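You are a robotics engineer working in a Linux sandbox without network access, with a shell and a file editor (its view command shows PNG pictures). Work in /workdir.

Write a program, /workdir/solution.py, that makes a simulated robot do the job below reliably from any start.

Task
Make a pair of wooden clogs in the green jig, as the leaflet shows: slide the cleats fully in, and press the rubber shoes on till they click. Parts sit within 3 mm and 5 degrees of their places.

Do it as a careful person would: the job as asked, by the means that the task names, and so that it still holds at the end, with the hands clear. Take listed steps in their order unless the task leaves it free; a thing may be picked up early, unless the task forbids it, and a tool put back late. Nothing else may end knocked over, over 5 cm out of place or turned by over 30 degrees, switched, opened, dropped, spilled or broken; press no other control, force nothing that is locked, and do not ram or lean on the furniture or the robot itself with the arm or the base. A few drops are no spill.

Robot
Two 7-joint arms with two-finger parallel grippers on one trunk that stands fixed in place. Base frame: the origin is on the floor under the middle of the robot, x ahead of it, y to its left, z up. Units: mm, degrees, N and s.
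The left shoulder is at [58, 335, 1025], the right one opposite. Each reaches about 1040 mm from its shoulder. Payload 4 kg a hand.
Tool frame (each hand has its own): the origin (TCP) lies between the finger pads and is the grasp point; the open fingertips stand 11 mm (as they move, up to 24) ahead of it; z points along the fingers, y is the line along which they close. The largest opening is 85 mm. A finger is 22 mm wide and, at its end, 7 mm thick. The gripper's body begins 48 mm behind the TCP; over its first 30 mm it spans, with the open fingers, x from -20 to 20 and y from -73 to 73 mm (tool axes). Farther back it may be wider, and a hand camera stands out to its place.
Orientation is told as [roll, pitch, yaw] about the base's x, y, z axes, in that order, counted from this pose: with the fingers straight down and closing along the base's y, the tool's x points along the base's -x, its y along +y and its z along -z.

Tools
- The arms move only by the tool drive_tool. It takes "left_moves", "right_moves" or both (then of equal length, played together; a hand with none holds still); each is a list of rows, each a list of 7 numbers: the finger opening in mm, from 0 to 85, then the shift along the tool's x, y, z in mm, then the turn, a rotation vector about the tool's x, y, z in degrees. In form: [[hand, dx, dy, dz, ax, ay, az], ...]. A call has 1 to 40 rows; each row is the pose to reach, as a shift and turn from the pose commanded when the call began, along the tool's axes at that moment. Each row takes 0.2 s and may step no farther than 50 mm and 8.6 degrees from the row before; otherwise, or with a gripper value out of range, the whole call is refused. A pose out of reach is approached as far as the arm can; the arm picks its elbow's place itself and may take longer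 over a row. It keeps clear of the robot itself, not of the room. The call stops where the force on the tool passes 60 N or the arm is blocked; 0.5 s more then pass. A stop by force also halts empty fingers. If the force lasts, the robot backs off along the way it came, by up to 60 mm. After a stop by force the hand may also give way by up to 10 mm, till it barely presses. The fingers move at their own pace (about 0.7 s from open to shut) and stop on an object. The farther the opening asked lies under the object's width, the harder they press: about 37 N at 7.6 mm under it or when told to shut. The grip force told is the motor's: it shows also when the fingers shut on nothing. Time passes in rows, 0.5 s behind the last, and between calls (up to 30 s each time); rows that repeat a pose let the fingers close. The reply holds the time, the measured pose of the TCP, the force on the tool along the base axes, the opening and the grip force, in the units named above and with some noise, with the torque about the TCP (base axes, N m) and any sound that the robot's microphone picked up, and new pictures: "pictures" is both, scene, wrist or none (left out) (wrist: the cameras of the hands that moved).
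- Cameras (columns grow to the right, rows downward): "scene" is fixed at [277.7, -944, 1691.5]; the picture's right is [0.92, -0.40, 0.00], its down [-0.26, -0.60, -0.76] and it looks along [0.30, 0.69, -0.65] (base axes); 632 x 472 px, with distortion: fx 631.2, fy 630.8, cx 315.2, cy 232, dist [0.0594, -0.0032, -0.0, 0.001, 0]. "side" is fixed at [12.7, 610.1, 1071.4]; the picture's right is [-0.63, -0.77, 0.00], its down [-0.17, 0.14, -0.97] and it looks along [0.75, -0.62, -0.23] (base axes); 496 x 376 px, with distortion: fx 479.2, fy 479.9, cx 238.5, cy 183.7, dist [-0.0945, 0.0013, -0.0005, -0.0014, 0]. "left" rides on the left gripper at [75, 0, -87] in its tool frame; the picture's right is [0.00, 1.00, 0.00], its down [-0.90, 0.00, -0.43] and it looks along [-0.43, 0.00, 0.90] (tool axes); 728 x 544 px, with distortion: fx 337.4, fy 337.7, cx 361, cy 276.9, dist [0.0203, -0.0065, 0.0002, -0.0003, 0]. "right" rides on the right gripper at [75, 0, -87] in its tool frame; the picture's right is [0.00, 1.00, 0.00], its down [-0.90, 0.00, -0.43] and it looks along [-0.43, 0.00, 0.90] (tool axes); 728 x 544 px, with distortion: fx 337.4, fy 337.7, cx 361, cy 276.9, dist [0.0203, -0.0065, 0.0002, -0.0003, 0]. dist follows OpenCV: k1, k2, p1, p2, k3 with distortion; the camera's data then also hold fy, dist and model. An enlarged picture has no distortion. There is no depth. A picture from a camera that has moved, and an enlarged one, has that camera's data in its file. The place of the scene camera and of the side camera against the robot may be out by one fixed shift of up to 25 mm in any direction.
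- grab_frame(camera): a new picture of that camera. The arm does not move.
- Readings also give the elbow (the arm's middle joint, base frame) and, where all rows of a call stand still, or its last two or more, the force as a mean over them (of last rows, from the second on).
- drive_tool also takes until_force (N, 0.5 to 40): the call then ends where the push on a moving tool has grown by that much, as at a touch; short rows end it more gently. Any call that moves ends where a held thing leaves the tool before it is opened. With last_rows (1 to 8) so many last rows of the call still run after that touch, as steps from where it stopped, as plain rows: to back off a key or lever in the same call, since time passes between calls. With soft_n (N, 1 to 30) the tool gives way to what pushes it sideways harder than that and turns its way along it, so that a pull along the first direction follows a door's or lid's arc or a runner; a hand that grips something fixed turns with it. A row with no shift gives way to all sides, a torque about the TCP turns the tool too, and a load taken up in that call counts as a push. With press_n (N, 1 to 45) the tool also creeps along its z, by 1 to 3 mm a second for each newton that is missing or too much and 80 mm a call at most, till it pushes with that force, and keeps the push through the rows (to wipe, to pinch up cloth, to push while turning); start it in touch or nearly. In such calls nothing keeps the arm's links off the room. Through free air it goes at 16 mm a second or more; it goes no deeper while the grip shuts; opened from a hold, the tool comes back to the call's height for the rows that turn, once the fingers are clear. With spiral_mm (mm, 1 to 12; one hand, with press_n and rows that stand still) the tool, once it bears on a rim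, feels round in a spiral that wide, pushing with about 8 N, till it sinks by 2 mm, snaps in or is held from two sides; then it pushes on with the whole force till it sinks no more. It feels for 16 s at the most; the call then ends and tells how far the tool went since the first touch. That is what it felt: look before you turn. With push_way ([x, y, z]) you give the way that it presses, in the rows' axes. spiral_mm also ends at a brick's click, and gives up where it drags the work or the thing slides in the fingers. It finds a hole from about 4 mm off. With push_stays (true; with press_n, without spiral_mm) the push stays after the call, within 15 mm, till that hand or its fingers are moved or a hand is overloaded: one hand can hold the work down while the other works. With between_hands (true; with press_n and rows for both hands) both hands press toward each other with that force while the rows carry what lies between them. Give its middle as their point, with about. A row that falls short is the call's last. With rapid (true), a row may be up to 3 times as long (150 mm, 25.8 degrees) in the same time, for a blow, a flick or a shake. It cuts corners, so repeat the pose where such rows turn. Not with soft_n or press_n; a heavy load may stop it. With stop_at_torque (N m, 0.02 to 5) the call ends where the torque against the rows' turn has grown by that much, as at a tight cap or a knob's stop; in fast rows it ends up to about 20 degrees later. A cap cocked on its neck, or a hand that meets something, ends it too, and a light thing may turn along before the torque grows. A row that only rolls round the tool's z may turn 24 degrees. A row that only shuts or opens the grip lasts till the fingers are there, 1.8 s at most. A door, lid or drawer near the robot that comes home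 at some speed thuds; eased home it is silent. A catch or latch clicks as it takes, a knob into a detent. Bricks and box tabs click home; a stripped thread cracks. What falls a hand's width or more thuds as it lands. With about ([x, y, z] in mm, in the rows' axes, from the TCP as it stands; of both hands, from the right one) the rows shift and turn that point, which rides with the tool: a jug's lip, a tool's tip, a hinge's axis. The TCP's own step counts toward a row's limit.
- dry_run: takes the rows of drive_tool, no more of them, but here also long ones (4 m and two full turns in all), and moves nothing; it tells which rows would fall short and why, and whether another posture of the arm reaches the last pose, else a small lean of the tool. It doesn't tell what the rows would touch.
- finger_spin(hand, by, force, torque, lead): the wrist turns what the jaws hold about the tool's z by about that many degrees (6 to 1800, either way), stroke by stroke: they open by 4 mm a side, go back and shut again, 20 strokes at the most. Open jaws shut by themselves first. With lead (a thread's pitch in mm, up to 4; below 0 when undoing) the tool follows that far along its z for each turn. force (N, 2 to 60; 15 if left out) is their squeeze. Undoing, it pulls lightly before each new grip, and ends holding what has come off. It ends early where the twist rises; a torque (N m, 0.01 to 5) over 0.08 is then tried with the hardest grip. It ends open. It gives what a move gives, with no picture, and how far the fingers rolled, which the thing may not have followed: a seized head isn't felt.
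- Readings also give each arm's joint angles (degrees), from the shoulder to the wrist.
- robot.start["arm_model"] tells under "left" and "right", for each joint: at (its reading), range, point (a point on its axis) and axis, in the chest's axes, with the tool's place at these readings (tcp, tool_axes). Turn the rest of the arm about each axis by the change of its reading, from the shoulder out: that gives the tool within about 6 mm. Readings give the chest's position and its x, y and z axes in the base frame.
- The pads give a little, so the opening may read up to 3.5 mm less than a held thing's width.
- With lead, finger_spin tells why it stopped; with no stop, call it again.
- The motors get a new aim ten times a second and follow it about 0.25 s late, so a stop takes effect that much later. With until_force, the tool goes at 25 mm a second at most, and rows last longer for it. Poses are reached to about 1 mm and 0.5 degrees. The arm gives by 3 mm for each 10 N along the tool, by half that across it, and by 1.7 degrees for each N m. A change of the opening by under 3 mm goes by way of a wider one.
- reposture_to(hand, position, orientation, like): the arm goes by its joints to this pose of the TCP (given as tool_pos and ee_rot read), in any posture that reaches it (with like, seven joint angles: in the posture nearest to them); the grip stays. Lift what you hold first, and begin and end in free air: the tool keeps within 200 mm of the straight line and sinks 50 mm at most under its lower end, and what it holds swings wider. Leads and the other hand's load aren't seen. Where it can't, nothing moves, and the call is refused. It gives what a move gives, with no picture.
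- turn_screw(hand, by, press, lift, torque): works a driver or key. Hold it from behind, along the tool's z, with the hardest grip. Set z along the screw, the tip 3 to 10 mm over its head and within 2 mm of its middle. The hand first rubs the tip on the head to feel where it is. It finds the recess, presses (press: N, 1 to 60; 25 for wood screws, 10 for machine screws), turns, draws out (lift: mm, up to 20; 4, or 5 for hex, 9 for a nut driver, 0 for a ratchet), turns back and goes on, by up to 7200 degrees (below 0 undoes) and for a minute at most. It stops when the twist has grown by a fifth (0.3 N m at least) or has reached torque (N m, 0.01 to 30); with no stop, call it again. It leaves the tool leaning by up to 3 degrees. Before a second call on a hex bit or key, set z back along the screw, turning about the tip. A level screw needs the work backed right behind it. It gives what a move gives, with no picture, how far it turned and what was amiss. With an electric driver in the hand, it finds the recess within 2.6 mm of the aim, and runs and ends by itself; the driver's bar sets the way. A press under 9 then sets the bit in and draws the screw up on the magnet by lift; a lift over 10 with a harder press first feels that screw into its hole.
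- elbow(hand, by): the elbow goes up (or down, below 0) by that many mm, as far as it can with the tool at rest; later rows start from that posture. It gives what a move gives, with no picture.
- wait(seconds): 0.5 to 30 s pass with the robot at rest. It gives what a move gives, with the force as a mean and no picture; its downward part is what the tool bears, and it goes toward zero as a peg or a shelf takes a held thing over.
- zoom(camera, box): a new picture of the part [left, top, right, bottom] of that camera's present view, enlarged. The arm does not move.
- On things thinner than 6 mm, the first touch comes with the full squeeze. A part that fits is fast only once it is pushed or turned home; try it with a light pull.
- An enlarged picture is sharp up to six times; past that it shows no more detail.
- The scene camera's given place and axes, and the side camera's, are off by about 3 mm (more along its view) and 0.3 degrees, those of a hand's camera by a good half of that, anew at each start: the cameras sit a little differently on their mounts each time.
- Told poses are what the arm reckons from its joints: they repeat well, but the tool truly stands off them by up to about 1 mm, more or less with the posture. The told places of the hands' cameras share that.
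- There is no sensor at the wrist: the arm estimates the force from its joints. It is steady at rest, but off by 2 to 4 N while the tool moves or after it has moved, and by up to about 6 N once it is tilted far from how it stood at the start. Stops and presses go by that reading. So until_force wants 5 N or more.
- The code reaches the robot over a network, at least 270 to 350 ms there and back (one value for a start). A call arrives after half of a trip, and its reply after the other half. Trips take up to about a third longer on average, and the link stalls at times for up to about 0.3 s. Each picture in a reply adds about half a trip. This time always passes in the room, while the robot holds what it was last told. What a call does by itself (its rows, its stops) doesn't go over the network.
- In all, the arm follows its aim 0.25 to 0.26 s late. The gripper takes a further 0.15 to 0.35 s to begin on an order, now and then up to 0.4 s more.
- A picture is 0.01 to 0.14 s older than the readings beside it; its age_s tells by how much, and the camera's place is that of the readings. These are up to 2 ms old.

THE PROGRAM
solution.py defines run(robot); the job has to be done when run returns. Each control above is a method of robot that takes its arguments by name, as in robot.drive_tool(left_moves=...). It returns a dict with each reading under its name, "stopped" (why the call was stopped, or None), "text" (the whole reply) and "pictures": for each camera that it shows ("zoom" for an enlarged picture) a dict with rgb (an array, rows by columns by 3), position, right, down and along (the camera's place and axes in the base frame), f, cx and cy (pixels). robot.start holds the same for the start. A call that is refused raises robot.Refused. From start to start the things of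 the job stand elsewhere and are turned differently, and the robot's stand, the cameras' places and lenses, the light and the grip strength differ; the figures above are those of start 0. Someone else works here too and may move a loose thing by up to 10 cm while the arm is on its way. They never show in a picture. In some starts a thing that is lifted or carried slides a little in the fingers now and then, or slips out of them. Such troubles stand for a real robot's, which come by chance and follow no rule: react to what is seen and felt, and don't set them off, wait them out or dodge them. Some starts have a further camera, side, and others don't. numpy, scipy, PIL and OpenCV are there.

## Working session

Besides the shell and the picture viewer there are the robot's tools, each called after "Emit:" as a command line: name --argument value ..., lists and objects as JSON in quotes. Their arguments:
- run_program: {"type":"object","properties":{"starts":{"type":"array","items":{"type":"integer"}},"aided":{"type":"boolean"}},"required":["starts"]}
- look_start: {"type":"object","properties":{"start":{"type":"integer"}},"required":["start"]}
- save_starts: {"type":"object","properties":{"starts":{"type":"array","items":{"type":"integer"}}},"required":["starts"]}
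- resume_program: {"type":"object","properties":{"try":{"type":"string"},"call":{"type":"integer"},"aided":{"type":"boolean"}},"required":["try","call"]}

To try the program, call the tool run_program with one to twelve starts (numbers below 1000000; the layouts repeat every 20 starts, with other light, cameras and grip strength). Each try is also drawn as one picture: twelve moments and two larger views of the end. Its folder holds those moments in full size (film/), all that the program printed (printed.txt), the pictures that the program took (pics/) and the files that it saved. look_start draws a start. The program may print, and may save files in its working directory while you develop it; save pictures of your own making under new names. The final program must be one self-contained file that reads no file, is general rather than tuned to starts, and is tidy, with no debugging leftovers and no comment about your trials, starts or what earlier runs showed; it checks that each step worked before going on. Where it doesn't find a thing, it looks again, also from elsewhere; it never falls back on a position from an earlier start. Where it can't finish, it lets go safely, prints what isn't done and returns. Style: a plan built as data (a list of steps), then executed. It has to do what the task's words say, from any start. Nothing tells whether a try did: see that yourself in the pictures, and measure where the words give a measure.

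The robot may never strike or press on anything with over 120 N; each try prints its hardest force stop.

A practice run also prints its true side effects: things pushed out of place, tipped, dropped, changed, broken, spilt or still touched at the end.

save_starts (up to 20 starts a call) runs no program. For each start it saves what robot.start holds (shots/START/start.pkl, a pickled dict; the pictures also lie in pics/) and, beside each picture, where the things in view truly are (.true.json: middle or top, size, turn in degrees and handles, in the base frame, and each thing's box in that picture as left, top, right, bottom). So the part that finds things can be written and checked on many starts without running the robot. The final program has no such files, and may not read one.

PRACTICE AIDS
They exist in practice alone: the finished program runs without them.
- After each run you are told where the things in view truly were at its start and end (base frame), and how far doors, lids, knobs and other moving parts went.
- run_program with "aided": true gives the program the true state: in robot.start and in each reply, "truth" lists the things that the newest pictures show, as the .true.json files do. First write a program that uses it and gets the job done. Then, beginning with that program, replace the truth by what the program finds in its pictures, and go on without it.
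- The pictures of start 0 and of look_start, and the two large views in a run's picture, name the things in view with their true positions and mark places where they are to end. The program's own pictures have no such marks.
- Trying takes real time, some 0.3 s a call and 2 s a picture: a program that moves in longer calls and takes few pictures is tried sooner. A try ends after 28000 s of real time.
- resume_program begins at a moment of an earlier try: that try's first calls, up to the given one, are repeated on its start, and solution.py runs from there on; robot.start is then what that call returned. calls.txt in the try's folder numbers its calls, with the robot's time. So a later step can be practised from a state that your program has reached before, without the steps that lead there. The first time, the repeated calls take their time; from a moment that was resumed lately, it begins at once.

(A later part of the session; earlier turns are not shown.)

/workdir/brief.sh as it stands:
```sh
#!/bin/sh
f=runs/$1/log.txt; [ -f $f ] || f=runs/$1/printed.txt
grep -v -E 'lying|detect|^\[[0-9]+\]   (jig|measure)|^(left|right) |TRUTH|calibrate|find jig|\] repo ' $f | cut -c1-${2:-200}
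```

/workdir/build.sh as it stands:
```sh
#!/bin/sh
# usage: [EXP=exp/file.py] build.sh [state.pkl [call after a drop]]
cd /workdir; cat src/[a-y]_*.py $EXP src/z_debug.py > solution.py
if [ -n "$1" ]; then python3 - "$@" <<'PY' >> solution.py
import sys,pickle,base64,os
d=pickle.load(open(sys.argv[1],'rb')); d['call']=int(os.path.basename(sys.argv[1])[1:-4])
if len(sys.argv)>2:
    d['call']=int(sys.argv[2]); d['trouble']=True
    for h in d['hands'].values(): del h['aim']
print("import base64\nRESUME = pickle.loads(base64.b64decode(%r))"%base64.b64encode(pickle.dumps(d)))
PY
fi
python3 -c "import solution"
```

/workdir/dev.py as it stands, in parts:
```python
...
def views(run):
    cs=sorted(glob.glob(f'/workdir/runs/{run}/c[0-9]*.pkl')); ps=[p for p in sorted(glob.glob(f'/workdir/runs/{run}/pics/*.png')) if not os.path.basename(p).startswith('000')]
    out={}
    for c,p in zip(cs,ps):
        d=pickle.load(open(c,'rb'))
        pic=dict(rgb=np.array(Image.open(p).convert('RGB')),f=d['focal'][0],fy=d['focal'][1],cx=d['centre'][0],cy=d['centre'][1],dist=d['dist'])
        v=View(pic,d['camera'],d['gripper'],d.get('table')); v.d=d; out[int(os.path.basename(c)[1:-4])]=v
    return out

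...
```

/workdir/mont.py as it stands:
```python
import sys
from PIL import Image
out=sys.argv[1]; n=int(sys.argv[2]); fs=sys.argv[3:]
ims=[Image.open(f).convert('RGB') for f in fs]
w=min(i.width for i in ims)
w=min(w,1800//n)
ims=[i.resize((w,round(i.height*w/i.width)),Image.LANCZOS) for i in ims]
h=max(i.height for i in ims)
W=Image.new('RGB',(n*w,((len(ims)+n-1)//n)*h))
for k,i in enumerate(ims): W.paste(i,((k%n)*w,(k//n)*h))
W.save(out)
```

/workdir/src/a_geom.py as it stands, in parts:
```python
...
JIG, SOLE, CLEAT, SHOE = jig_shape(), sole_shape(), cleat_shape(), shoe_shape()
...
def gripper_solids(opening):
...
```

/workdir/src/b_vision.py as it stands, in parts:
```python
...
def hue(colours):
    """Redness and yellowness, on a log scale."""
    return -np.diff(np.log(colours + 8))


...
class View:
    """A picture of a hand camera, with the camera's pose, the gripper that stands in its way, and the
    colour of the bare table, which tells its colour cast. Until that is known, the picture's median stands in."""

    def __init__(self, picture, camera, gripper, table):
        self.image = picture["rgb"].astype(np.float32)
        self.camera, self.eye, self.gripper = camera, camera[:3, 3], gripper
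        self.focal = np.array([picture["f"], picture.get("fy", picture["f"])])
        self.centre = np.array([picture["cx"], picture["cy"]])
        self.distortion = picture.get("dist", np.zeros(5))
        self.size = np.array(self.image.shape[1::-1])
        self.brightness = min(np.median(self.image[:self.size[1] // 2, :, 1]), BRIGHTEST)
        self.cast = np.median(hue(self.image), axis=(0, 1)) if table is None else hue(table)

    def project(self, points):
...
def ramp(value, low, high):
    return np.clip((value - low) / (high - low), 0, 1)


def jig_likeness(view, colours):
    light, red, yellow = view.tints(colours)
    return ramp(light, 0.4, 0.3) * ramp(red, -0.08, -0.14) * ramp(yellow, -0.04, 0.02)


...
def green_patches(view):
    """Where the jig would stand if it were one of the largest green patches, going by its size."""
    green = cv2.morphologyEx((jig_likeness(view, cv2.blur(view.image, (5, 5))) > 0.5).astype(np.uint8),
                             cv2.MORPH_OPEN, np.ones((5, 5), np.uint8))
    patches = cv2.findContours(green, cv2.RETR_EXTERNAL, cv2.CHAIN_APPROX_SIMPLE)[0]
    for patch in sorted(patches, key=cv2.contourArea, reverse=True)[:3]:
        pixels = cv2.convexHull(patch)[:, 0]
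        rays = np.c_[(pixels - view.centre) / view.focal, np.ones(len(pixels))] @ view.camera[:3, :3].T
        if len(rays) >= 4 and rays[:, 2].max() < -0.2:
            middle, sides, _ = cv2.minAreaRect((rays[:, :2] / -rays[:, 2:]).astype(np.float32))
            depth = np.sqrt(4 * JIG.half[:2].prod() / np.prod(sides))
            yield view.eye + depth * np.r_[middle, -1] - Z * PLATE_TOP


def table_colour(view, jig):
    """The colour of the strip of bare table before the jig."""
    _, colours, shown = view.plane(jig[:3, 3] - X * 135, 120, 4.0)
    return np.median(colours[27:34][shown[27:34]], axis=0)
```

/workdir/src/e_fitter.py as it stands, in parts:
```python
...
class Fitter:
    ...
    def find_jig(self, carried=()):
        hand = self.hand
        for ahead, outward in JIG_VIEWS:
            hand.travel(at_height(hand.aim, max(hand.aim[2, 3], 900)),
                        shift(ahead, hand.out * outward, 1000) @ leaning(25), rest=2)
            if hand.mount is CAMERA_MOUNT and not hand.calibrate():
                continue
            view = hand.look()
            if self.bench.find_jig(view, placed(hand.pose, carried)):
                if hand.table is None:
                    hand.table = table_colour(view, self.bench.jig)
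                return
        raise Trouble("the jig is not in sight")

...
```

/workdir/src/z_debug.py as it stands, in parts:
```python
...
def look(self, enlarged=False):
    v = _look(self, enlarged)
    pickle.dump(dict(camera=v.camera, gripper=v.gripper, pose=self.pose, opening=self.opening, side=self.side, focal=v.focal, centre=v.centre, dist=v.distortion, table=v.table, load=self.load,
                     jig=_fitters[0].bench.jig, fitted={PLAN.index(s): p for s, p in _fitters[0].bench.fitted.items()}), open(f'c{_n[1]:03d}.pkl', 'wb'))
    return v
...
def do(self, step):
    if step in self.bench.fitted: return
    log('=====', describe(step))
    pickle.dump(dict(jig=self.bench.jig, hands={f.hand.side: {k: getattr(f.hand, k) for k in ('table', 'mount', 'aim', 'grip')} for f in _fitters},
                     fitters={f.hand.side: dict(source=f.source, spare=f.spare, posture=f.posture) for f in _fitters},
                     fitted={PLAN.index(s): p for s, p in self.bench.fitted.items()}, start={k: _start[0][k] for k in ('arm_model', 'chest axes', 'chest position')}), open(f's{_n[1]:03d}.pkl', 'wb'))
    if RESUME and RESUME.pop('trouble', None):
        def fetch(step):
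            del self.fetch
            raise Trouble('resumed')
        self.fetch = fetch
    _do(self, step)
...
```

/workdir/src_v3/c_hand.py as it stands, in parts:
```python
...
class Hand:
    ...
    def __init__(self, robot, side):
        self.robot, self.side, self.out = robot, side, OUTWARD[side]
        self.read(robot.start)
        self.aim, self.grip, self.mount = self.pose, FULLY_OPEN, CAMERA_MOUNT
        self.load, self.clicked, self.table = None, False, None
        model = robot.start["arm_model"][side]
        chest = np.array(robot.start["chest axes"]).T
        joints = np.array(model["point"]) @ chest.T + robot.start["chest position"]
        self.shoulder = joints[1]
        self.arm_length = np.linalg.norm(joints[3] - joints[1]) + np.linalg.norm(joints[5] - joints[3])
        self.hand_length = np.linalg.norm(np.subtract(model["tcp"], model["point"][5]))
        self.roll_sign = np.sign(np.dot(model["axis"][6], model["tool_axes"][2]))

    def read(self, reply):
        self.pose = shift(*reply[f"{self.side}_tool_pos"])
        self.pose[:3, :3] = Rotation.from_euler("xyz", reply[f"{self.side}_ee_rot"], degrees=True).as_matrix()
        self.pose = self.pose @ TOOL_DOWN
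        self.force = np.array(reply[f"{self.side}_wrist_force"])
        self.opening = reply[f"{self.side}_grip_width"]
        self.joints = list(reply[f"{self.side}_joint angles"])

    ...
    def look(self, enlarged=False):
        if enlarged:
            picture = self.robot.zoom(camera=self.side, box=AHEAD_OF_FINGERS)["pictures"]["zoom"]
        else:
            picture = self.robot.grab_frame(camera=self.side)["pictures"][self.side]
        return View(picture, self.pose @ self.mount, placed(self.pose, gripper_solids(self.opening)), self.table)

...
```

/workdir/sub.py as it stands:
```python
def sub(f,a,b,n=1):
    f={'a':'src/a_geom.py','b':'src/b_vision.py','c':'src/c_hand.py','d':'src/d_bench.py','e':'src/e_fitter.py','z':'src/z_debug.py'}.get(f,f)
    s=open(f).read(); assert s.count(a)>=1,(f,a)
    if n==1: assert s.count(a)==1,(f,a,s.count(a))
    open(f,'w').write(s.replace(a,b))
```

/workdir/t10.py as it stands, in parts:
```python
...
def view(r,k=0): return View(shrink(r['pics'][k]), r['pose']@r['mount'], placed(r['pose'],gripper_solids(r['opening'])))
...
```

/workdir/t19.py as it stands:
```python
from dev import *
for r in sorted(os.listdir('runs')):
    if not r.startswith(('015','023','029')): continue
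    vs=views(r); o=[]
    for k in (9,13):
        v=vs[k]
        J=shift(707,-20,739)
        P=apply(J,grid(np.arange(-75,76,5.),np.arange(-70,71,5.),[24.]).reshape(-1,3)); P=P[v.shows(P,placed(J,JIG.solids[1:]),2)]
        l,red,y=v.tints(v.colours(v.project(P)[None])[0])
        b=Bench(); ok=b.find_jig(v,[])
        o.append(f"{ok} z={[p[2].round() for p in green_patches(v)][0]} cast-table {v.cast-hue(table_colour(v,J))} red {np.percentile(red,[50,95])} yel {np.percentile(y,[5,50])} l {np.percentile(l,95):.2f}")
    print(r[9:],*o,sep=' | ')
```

```bash
cd /workdir && python3 - <<'E'
from sub import sub
import re
sub('b','ramp(yellow, -0.04, 0.02)','ramp(yellow, -0.06, -0.01)')
sub('b','''        self.cast = np.median(hue(self.image), axis=(0, 1)) if table is None else hue(table)
''','''        self.cast = np.median(hue(self.image), axis=(0, 1)) if cast is None else cast
''')
sub('b','def __init__(self, picture, camera, gripper, table):','def __init__(self, picture, camera, gripper, cast):')
sub('b','''    """A picture of a hand camera, with the camera's pose, the gripper that stands in its way, and the
    colour of the bare table, which tells its colour cast. Until that is known, the picture's median stands in."""''',
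'''    """A picture of a hand camera, with the camera's pose, the gripper that stands in its way, and its
    colour cast: the hue of the table, which is the median hue of a picture taken from high up."""''')
s=open('src/b_vision.py').read(); i=s.index('\n\ndef table_colour'); open('src/b_vision.py','w').write(s[:i])
sub('b','''    """Where the jig would stand if it were one of the largest green patches, going by its size."""''','''    """Where the jig would stand if one of the largest green patches were all of it, or most of it."""''')
sub('b','''    for patch in sorted(patches, key=cv2.contourArea, reverse=True)[:3]:
''','''    for patch, share in product(sorted(patches, key=cv2.contourArea, reverse=True)[:2], (1.0, 0.8, 0.64)):
''')
sub('b','np.sqrt(4 * JIG.half[:2].prod() / np.prod(sides))','np.sqrt(share * 4 * JIG.half[:2].prod() / np.prod(sides))')
sub('c','self.load, self.clicked, self.table = None, False, None','self.load, self.clicked, self.cast = None, False, None')
sub('c','gripper_solids(self.opening)), self.table)','gripper_solids(self.opening)), self.cast)')
sub('e','''                if hand.table is None:
                    hand.table = table_colour(view, self.bench.jig)
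''','''                hand.cast = view.cast
''')
sub('z','table=v.table','cast=self.cast')
sub('z',"('table', 'mount'","('cast', 'mount'")
sub('dev.py',"d.get('table'))","d.get('cast') if 'cast' in d else None if d.get('table') is None or int(os.path.basename(c)[1:-4])<14 else hue(d['table']))")
E
tail -20 src/b_vision.py; sed -i 's/cast-table {v.cast-hue(table_colour(v,J))}/cast {v.cast}/; s/(.015.,.023.,.029.)/("029",)/' t19.py; python3 t19.py; ./build.sh
```

```text
    return ramp(red + yellow, 0.33, 0.45)


def shoe_likeness(view, colours):
    light, red, yellow = view.tints(colours)
    return ramp(light, -0.15, -0.45) * ramp(red, -0.2, -0.13) * ramp(yellow, 0.05, -0.05)


def green_patches(view):
    """Where the jig would stand if one of the largest green patches were all of it, or most of it."""
    green = cv2.morphologyEx((jig_likeness(view, cv2.blur(view.image, (5, 5))) > 0.5).astype(np.uint8),
                             cv2.MORPH_OPEN, np.ones((5, 5), np.uint8))
    patches = cv2.findContours(green, cv2.RETR_EXTERNAL, cv2.CHAIN_APPROX_SIMPLE)[0]
    for patch, share in product(sorted(patches, key=cv2.contourArea, reverse=True)[:2], (1.0, 0.8, 0.64)):
        pixels = cv2.convexHull(patch)[:, 0]
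        rays = np.c_[(pixels - view.centre) / view.focal, np.ones(len(pixels))] @ view.camera[:3, :3].T
        if len(rays) >= 4 and rays[:, 2].max() < -0.2:
            middle, sides, _ = cv2.minAreaRect((rays[:, :2] / -rays[:, 2:]).astype(np.float32))
            depth = np.sqrt(share * 4 * JIG.half[:2].prod() / np.prod(sides))
            yield view.eye + depth * np.r_[middle, -1] - Z * PLATE_TOP
112 | True z=742.0 cast [0.22 0.22] red [-0.22 -0.16] yel [0.02 0.05] l 0.14 | True z=740.0 cast [0.12 0.18] red [-0.22 -0.16] yel [0.03 0.05] l 0.15
2008 | True z=740.0 cast [0.09 0.14] red [-0.21 -0.15] yel [0.01 0.04] l 0.14 | True z=741.0 cast [0.23 0.25] red [-0.21 -0.15] yel [0.02 0.04] l 0.13
2009 | True z=742.0 cast [0.18 0.21] red [-0.21 -0.16] yel [0.03 0.05] l 0.15 | True z=740.0 cast [0.15 0.16] red [-0.22 -0.16] yel [0.03 0.06] l 0.14
2034 | True z=742.0 cast [0.13 0.19] red [-0.17 -0.13] yel [-0.    0.04] l 0.28 | True z=741.0 cast [0.17 0.18] red [-0.21 -0.15] yel [0.03 0.05] l 0.12
2054 | True z=741.0 cast [0.09 0.15] red [-0.2  -0.15] yel [0.03 0.05] l 0.19 | True z=740.0 cast [0.1  0.12] red [-0.2  -0.14] yel [0.04 0.06] l 0.12
2077 | True z=741.0 cast [0.17 0.23] red [-0.23 -0.16] yel [0.03 0.05] l 0.17 | True z=741.0 cast [0.18 0.24] red [-0.22 -0.15] yel [0.02 0.05] l 0.16
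```

Emit:
run_program --starts '[2034,2090,2061,2011]'

```text
start 2034: the program ran to its end; ended at 497 s after 231 calls; force stops 0; side effects: none; picture: runs/030_start2034/film.png
truly, at the start (base frame, mm): clog sole middle [669.0, 320.0, 757.0], turned -94.0 degrees; dovetailed cleat middle [567.0, 219.0, 765.0], turned -94.0 degrees; dovetailed cleat middle [629.0, 214.0, 765.0], turned -94.0 degrees; clog sole middle [713.0, -409.0, 757.0], turned -94.0 degrees; dovetailed cleat middle [626.0, -295.0, 765.0], turned -94.0 degrees; dovetailed cleat middle [688.0, -299.0, 765.0], turned -94.0 degrees; rubber shoe middle [692.0, 210.0, 755.0], turned -94.0 degrees; rubber shoe middle [755.0, 206.0, 755.0], turned -94.0 degrees; rubber shoe middle [751.0, -304.0, 755.0], turned -94.0 degrees; rubber shoe middle [814.0, -308.0, 755.0], turned -94.0 degrees; parts board middle [665.0, 262.0, 744.0], turned -94.0 degrees; clog jig middle [707.0, -20.0, 763.0], turned -90.0 degrees
truly, at the end (base frame, mm): clog sole middle [707.0, 27.0, 772.0], turned -90.0 degrees; dovetailed cleat middle [661.0, 27.0, 790.0], turned -90.0 degrees; dovetailed cleat middle [753.0, 27.0, 790.0], turned -90.0 degrees; clog sole middle [706.0, -67.0, 772.0], turned -90.0 degrees; dovetailed cleat middle [753.0, -67.0, 790.0], turned -90.0 degrees; dovetailed cleat middle [661.0, -67.0, 790.0], turned -90.0 degrees; rubber shoe middle [661.0, 27.0, 805.0], turned -90.0 degrees; rubber shoe middle [753.0, 27.0, 805.0], turned -90.0 degrees; rubber shoe middle [753.0, -67.0, 805.0], turned -90.0 degrees; rubber shoe middle [661.0, -67.0, 805.0], turned -90.0 degrees; parts board middle [665.0, 262.0, 744.0], turned -94.0 degrees; parts board middle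 [717.0, -351.0, 744.0], turned -94.0 degrees; clog jig middle [707.0, -20.0, 763.0], turned -90.0 degrees; clog leaflet middle [939.0, 45.0, 873.0], turned -89.0 degrees
left far cleat: no cleat stands ready on the board
Both clogs are finished.

start 2090: the program ran to its end; ended at 517 s after 243 calls; force stops 0; side effects: none; picture: runs/030_start2090/film.png
truly, at the start (base frame, mm): clog sole middle [723.0, 337.0, 757.0], turned -85.0 degrees; dovetailed cleat middle [638.0, 222.0, 765.0], turned -85.0 degrees; dovetailed cleat middle [700.0, 227.0, 765.0], turned -85.0 degrees; clog sole middle [702.0, -398.0, 757.0], turned -86.0 degrees; dovetailed cleat middle [599.0, -297.0, 765.0], turned -86.0 degrees; dovetailed cleat middle [662.0, -292.0, 765.0], turned -86.0 degrees; rubber shoe middle [763.0, 232.0, 755.0], turned -85.0 degrees; rubber shoe middle [826.0, 237.0, 755.0], turned -85.0 degrees; rubber shoe middle [725.0, -287.0, 755.0], turned -86.0 degrees; rubber shoe middle [788.0, -283.0, 755.0], turned -86.0 degrees; parts board middle [698.0, -340.0, 744.0], turned -86.0 degrees; clog jig middle [707.0, -20.0, 763.0], turned -90.0 degrees; parts board middle [728.0, 279.0, 744.0], turned -85.0 degrees
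truly, at the end (base frame, mm): clog sole middle [708.0, 27.0, 772.0], turned -90.0 degrees; dovetailed cleat middle [754.0, 27.0, 790.0], turned -90.0 degrees; dovetailed cleat middle [662.0, 27.0, 790.0], turned -90.0 degrees; clog sole middle [707.0, -67.0, 772.0], turned -90.0 degrees; dovetailed cleat middle [753.0, -67.0, 790.0], turned -90.0 degrees; dovetailed cleat middle [661.0, -67.0, 790.0], turned -90.0 degrees; rubber shoe middle [662.0, 27.0, 805.0], turned -90.0 degrees; rubber shoe middle [754.0, 27.0, 805.0], turned -90.0 degrees; rubber shoe middle [753.0, -67.0, 805.0], turned -90.0 degrees; rubber shoe middle [661.0, -67.0, 805.0], turned -90.0 degrees; parts board middle [698.0, -340.0, 744.0], turned -86.0 degrees; parts board middle [728.0, 279.0, 744.0], turned -85.0 degrees; clog jig middle [707.0, -20.0, 763.0], turned -90.0 degrees
left near shoe: the part slipped out of the fingers
Both clogs are finished.

start 2061: the program ran to its end; ended at 564 s after 265 calls; force stops 0; side effects: none; picture: runs/030_start2061/film.png
truly, at the start (base frame, mm): clog sole middle [669.0, 331.0, 757.0], turned -82.0 degrees; dovetailed cleat middle [589.0, 211.0, 765.0], turned -82.0 degrees; dovetailed cleat middle [652.0, 219.0, 765.0], turned -82.0 degrees; clog sole middle [718.0, -389.0, 757.0], turned -71.0 degrees; dovetailed cleat middle [592.0, -319.0, 765.0], turned -71.0 degrees; dovetailed cleat middle [652.0, -298.0, 765.0], turned -71.0 degrees; rubber shoe middle [714.0, 228.0, 755.0], turned -82.0 degrees; rubber shoe middle [777.0, 236.0, 755.0], turned -82.0 degrees; rubber shoe middle [711.0, -277.0, 755.0], turned -71.0 degrees; rubber shoe middle [771.0, -256.0, 755.0], turned -71.0 degrees; parts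 board middle [677.0, 273.0, 744.0], turned -82.0 degrees; clog jig middle [707.0, -20.0, 763.0], turned -90.0 degrees; parts board middle [699.0, -335.0, 744.0], turned -71.0 degrees
truly, at the end (base frame, mm): clog sole middle [708.0, 27.0, 772.0], turned -90.0 degrees; dovetailed cleat middle [662.0, 27.0, 790.0], turned -90.0 degrees; dovetailed cleat middle [753.0, 27.0, 790.0], turned -90.0 degrees; clog sole middle [708.0, -67.0, 772.0], turned -90.0 degrees; dovetailed cleat middle [662.0, -67.0, 790.0], turned -90.0 degrees; dovetailed cleat middle [754.0, -67.0, 790.0], turned -90.0 degrees; rubber shoe middle [662.0, 27.0, 805.0], turned -90.0 degrees; rubber shoe middle [753.0, 27.0, 805.0], turned -90.0 degrees; rubber shoe middle [754.0, -67.0, 805.0], turned -90.0 degrees; rubber shoe middle [662.0, -67.0, 805.0], turned -90.0 degrees; parts board middle [677.0, 273.0, 744.0], turned -82.0 degrees; parts board middle [699.0, -335.0, 744.0], turned -71.0 degrees; clog jig middle [707.0, -20.0, 763.0], turned -90.0 degrees
left sole: the part slipped out of the fingers
left near shoe: the part slipped out of the fingers
Both clogs are finished.

start 2011: the program ran to its end; ended at 1808 s after 629 calls; force stops 0; side effects: none; picture: runs/030_start2011/film.png
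truly, at the start (base frame, mm): clog sole middle [687.0, 300.0, 757.0], turned -93.0 degrees; dovetailed cleat middle [586.0, 198.0, 765.0], turned -93.0 degrees; dovetailed cleat middle [649.0, 194.0, 765.0], turned -93.0 degrees; clog sole middle [736.0, -356.0, 757.0], turned -89.0 degrees; dovetailed cleat middle [639.0, -249.0, 765.0], turned -89.0 degrees; dovetailed cleat middle [702.0, -248.0, 765.0], turned -89.0 degrees; rubber shoe middle [712.0, 191.0, 755.0], turned -93.0 degrees; rubber shoe middle [774.0, 187.0, 755.0], turned -93.0 degrees; rubber shoe middle [765.0, -247.0, 755.0], turned -89.0 degrees; rubber shoe middle [828.0, -246.0, 755.0], turned -89.0 degrees; clog jig middle [707.0, -20.0, 763.0], turned -90.0 degrees; parts board middle [735.0, -298.0, 744.0], turned -89.0 degrees; parts board middle [684.0, 242.0, 744.0], turned -93.0 degrees
truly, at the end (base frame, mm): clog sole middle [706.0, 27.0, 772.0], turned -90.0 degrees; dovetailed cleat middle [661.0, 27.0, 790.0], turned -90.0 degrees; dovetailed cleat middle [752.0, 27.0, 790.0], turned -89.0 degrees; clog sole middle [707.0, -67.0, 772.0], turned -90.0 degrees; dovetailed cleat middle [752.0, -67.0, 790.0], turned -90.0 degrees; dovetailed cleat middle [660.0, -67.0, 790.0], turned -90.0 degrees; rubber shoe middle [712.0, 191.0, 755.0], turned -93.0 degrees; rubber shoe middle [774.0, 187.0, 755.0], turned -93.0 degrees; rubber shoe middle [660.0, -67.0, 805.0], turned -90.0 degrees; rubber shoe middle [765.0, -197.0, 755.0], turned -90.0 degrees; parts board middle [684.0, 242.0, 744.0], turned -93.0 degrees; parts board middle [735.0, -298.0, 744.0], turned -89.0 degrees; clog jig middle [707.0, -20.0, 763.0], turned -90.0 degrees
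left sole: the part slipped out of the fingers
left sole: no sole is in sight that the hand can take
left sole: no sole is in sight that the hand can take
left sole: no sole is in sight that the hand can take
left sole: no sole is in sight that the hand can take
left sole: no sole is in sight that the hand can take
left sole: no sole is in sight that the hand can take
left sole: no sole is in sight that the hand can take
left sole: no sole is in sight that the hand can take
right far shoe: the part slipped out of the fingers
right far shoe: no shoe is in sight that the hand can take
right far shoe: no shoe is in sight that the hand can take
right far shoe: no shoe is in sight that the hand can take
right far shoe: no shoe is in sight that the hand can take
right far shoe: no shoe is in sight that the hand can take
right far shoe: no shoe is in sight that the hand can take
right far shoe: no shoe is in sight that the hand can take
right far shoe: no shoe is in sight that the hand can take
right far shoe: no shoe is in sight that the hand can take
right far shoe: no shoe is in sight that the hand can take
right far shoe: no shoe is in sight that the hand can take
Giving up: no shoe is in sight that the hand can take
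Not done: right far shoe, left near shoe, left far shoe
```

```bash
cd /workdir && ./brief.sh 030_start2011 | grep -E "retrieve|set right|plan|TROUBLE|take|=====" | awk 'NR<32 || /shoe/ || NR>55' | cut -c1-170 | head -64; ls runs/030_start2011/v*close* | head -40 | tr '\n' ' '; grep -B4 -m1 TROUBLE runs/030_start2034/log.txt | cut -c1-300
```

```text
[14] ===== right sole
[21] take 56.1 55.6 [ 0.32  0.42  0.1   0.15 -0.1   0.18] lean 15
[31] ===== left sole
[40] take 56.1 55.6 [ 0.76 -0.5  -0.26 -0.08  0.   -0.09] lean 15
[41] TROUBLE the part slipped out of the fingers
[75] TROUBLE no sole is in sight that the hand can take
[113] TROUBLE no sole is in sight that the hand can take
[151] TROUBLE no sole is in sight that the hand can take
[189] TROUBLE no sole is in sight that the hand can take
[221] TROUBLE no sole is in sight that the hand can take
[259] TROUBLE no sole is in sight that the hand can take
[291] TROUBLE no sole is in sight that the hand can take
[323] TROUBLE no sole is in sight that the hand can take
[350] retrieve [669.22 199.27 776.56  24.5   -1.25 175.26] 16 1 floor 745.9
[353] take 56.1 55.6 [ 0.6   0.01 -0.47  0.22  0.33 -0.01] lean 1
[368] ===== left near cleat
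[375] take 70.0 70.0 [ 0.62  0.2   0.59  0.02 -0.1  -0.09] lean 15
[390] ===== left far cleat
[397] take 70.0 70.0 [ 0.08 -0.04 -0.01  0.12 -0.   -0.08] lean 18
[412] ===== right near cleat
[419] take 70.0 70.0 [-0.24 -0.13 -0.19 -0.02 -0.1   0.07] lean 15
[434] ===== right far cleat
[441] take 70.0 70.0 [ 0.44 -0.49 -0.21 -0.03  0.1  -0.26] lean 15
[458] ===== right near shoe
[465] take 75.6 76.0 [ 0.    0.54 -0.49  0.16  0.1   0.14] lean 15
[476] ===== right far shoe
[483] take 75.6 76.0 [ 0.27  0.19 -0.25 -0.11 -0.1   0.03] lean 18
[484] TROUBLE the part slipped out of the fingers
[499] retrieve [ 764.6  -196.79  761.22   -0.49  179.09    0.18] 179 0 floor 747.5
[499] set right 0 holds
[499] TROUBLE no shoe is in sight that the hand can take
[512] TROUBLE no shoe is in sight that the hand can take
[525] TROUBLE no shoe is in sight that the hand can take
[538] TROUBLE no shoe is in sight that the hand can take
[551] TROUBLE no shoe is in sight that the hand can take
[564] TROUBLE no shoe is in sight that the hand can take
[577] TROUBLE no shoe is in sight that the hand can take
[590] TROUBLE no shoe is in sight that the hand can take
[603] TROUBLE no shoe is in sight that the hand can take
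[616] retrieve [ 764.56 -196.79  761.02   -0.55  179.58   -0.29] 180 0 floor 747.4
[616] set right 0 holds
[616] TROUBLE no shoe is in sight that the hand can take
[629] retrieve [ 764.55 -196.93  760.91  179.9     0.59    2.06] 179 0 floor 747.6
[629] set right 0 holds
[629] TROUBLE no shoe is in sight that the hand can take
runs/030_start2011/v347_139_close.jpg runs/030_start2011/v347_140_close.jpg runs/030_start2011/v347_141_close.jpg runs/030_start2011/v498_179_close.jpg runs/030_start2011/v498_180_close.jpg runs/030_start2011/v498_181_close.jpg runs/030_start2011/v511_185_close.jpg runs/030_start2011/v511_186_close.jpg runs/030_start2011/v511_187_close.jpg runs/030_start2011/v524_191_close.jpg runs/030_start2011/v524_192_close.jpg runs/030_start2011/v524_193_close.jpg runs/030_start2011/v537_197_close.jpg runs/030_start2011/v537_198_close.jpg runs/030_start2011/v537_199_close.jpg runs/030_start2011/v550_203_close.jpg runs/030_start2011/v550_204_close.jpg runs/030_start2011/v550_205_close.jpg runs/030_start2011/v563_209_close.jpg runs/030_start2011/v563_210_close.jpg runs/030_start2011/v563_211_close.jpg runs/030_start2011/v576_215_close.jpg runs/030_start2011/v576_216_close.jpg runs/030_start2011/v576_217_close.jpg runs/030_start2011/v589_221_close.jpg runs/030_start2011/v589_222_close.jpg runs/030_start2011/v589_223_close.jpg runs/030_start2011/v602_227_close.jpg runs/030_start2011/v602_228_close.jpg runs/030_start2011/v602_229_close.jpg runs/030_start2011/v615_233_close.jpg runs/030_start2011/v615_234_close.jpg runs/030_start2011/v615_235_close.jpg runs/030_start2011/v628_239_close.jpg runs/030_start2011/v628_240_close.jpg runs/030_start2011/v628_241_close.jpg [69]   measure cleat [-46.14  47.    34.81   0.1    0.58   0.63] 0.9 214
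[69] ACCEPT? [-0.4   0.29 -0.28  0.7 ] 1.4
[70] ===== left far cleat
[71] detect cleat [(628.2, 215.8, 748.6, -4.1, 0.73, 115, False), (663.5, 32.6, 748.3, 2.6, 0.6, 108, False)]
[71] TROUBLE no cleat stands ready on the board
```

```bash
cd /workdir && R=runs/030_start2011; python3 mont.py /tmp/m.png 3 $(ls $R/v*survey* | head -3) $R/v347* $R/v498*; sed -n '/^\[41\] TROUBLE/,/^\[75\]/p' $R/log.txt | grep -v repo | cut -c1-140 | head -50;  sed -n '/^\[499\] TROUBLE/,/^\[512\]/p' $R/log.txt | grep -v repo | cut -c1-140 | tail -14
```

```text
[41] TROUBLE the part slipped out of the fingers
[49]   jig [706.88 -20.13 737.28   0.11  -0.03   0.02] 0.99 426
[49]   lying [773.19 187.71 755.13] top [ 0.05 -0.   -1.  ] 0.92 453 353 False True
[49]   lying [773.33 187.69 754.94] top [ 0.05 -0.   -1.  ] 0.91 453 345 True True
[49]   lying [773.42 187.69 754.6 ] top [-0.06 -0.    1.  ] 0.91 411 311 True True
[49]   lying [671.03 199.05 784.29] top [ 0.27 -0.02  0.96] 1.0 654 652 False False
[49]   lying [705.62 -31.96 797.1 ] top [-0.    0.82 -0.58] 0.36 317 -49 False True
[49]   lying [872.88  10.7  782.48] top [ 0.16  0.42 -0.89] 0.24 87 -37 False True
[49]   lying [651.76 198.36 785.24] top [ 0.57 -0.07 -0.82] 0.41 185 -37 False True
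[49]   lying [859.86 -26.44 780.35] top [ 0.72 -0.68  0.13] 0.47 77 -1 False True
[55]   lying [583.69 182.11 774.93] top [ 0.02  1.   -0.05] 0.56 309 31 False True
[55]   lying [642.55 159.3  764.67] top [-0.89 -0.33  0.32] 0.53 260 24 False True
[55]   lying [570.19 201.24 808.39] top [ 0.76 -0.11 -0.64] 0.45 317 -15 False False
[55]   lying [772.75 187.23 755.85] top [-0.05  0.02  1.  ] 0.89 390 292 True True
[55]   lying [702.47 151.42 769.56] top [-0.68  0.08 -0.72] 0.5 468 0 False True
[55]   lying [889.53  83.06 797.43] top [ 0.69 -0.07  0.72] 0.57 154 20 False False
[55]   lying [671.01 198.8  784.6 ] top [ 0.27 -0.02  0.96] 0.99 646 634 False False
[55]   lying [706.17 -66.29 771.95] top [ 0.01 -0.    1.  ] 1.0 619 619 True True
[55]   lying [876.96  78.24 809.28] top [ 0.64  0.27 -0.71] 0.5 71 23 False False
[55]   lying [920.63  21.68 714.71] top [ 0.68 -0.05  0.73] 0.68 288 136 False True
[58] NOTE ['left hand out of reach, approached as far as the arm can: row 9 (row 9: joint 4 at its end (1 is at the shoulder); short by 9.0 
[61]   lying [768.78 188.47 770.71] top [ 0.18 -0.02 -0.98] 0.67 468 200 False True
[61]   lying [670.87 199.62 783.77] top [ 0.28 -0.02  0.96] 0.99 654 646 False False
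[61]   lying [461.77 464.61 799.52] top [-0.2  -0.09 -0.98] 0.29 103 -55 False False
[61]   lying [650.69 190.16 786.36] top [ 0.59  0.25 -0.77] 0.42 151 -19 False True
[61]   lying [444.24 474.96 761.42] top [-0.45 -0.46 -0.77] 0.18 89 -59 False True
[61]   lying [484.12 157.28 818.78] top [-0.77 -0.52 -0.37] 0.26 95 -57 False False
[67]   lying [774.22 188.32 754.7 ] top [-0.03  0.01 -1.  ] 0.94 296 258 True True
[67]   lying [941.43 109.27 805.8 ] top [-0.91 -0.18 -0.37] 0.54 283 15 False False
[67]   lying [950.51 100.69 806.06] top [-0.7   0.6  -0.39] 0.47 275 -3 False False
[67]   lying [671.7  199.53 783.83] top [ 0.27 -0.02  0.96] 0.99 654 636 False False
[67]   lying [929.25  97.36 769.08] top [ 0.93 -0.04  0.36] 0.5 166 20 False True
[67]   lying [952.56  44.78 795.95] top [-0.63 -0.36 -0.69] 0.4 78 -4 False True
[67]   lying [961.64 124.92 783.8 ] top [0.62 0.67 0.4 ] 0.41 206 -24 False True
[67]   lying [889.22 104.45 786.72] top [ 0.86 -0.19  0.48] 0.51 226 16 False True
[73]   lying [586.41 224.88 783.88] top [0.06 1.   0.04] 0.47 337 -19 False True
[73]   lying [766.66 181.16 771.15] top [-0.62 -0.01  0.79] 0.65 299 107 False True
[73]   lying [671.37 199.38 784.95] top [ 0.27 -0.02  0.96] 1.0 654 646 False False
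[73]   lying [707.   -66.2  787.99] top [ 0.   -0.03 -1.  ] 1.0 91 91 False True
[73]   lying [650.25 207.08 769.39] top [ 0.8   0.06 -0.6 ] 0.37 141 -33 False True
[73]   lying [530.95  80.99 762.32] top [-0.93  0.03 -0.37] 0.26 151 -81 False True
[73]   lying [744.85 195.44 760.69] top [ 0.85 -0.52  0.05] 0.5 139 5 False True
[499] TROUBLE no shoe is in sight that the hand can take
[505]   jig [707.19 -20.57 738.47  -0.16  -0.17  -0.02] 1.0 379
[505]   lying [862.75 -59.07 798.33] top [-0.26 -0.29 -0.92] 0.35 103 -29 False False
[505]   lying [706.19 -66.57 775.22] top [-0.09 -0.18  0.98] 0.69 322 116 True True
[505]   lying [704.15   1.95 792.12] top [-0.   -0.06 -1.  ] 0.56 103 25 True True
[505]   lying [752.08 -67.64 789.88] top [-0.01 -0.    1.  ] 0.97 211 199 True True
[505]   lying [756.59  11.94 797.38] top [ 0.59 -0.6   0.53] 0.42 240 -28 True True
[505]   lying [ 764.98 -196.77  755.31] top [ 0. -0. -1.] 0.94 453 407 False True
[505]   lying [ 760.01 -186.29  771.75] top [0.14 0.07 0.99] 0.61 442 122 False True
[505]   lying [660.45 -67.6  803.86] top [ 0.03  0.   -1.  ] 0.96 357 339 True True
[505]   lying [ 764.98 -196.77  755.31] top [ 0. -0. -1.] 0.94 453 407 True True
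[511]   lying [ 764.6  -196.79  754.83] top [ 0.01 -0.   -1.  ] 0.94 579 499 False True
[511]   lying [ 764.6  -196.79  754.83] top [ 0.01 -0.   -1.  ] 0.94 579 499 True True
[512] retrieve [ 764.51 -196.77  761.33   -0.47  179.21   -0.24] 179 0 floor 747.5
```

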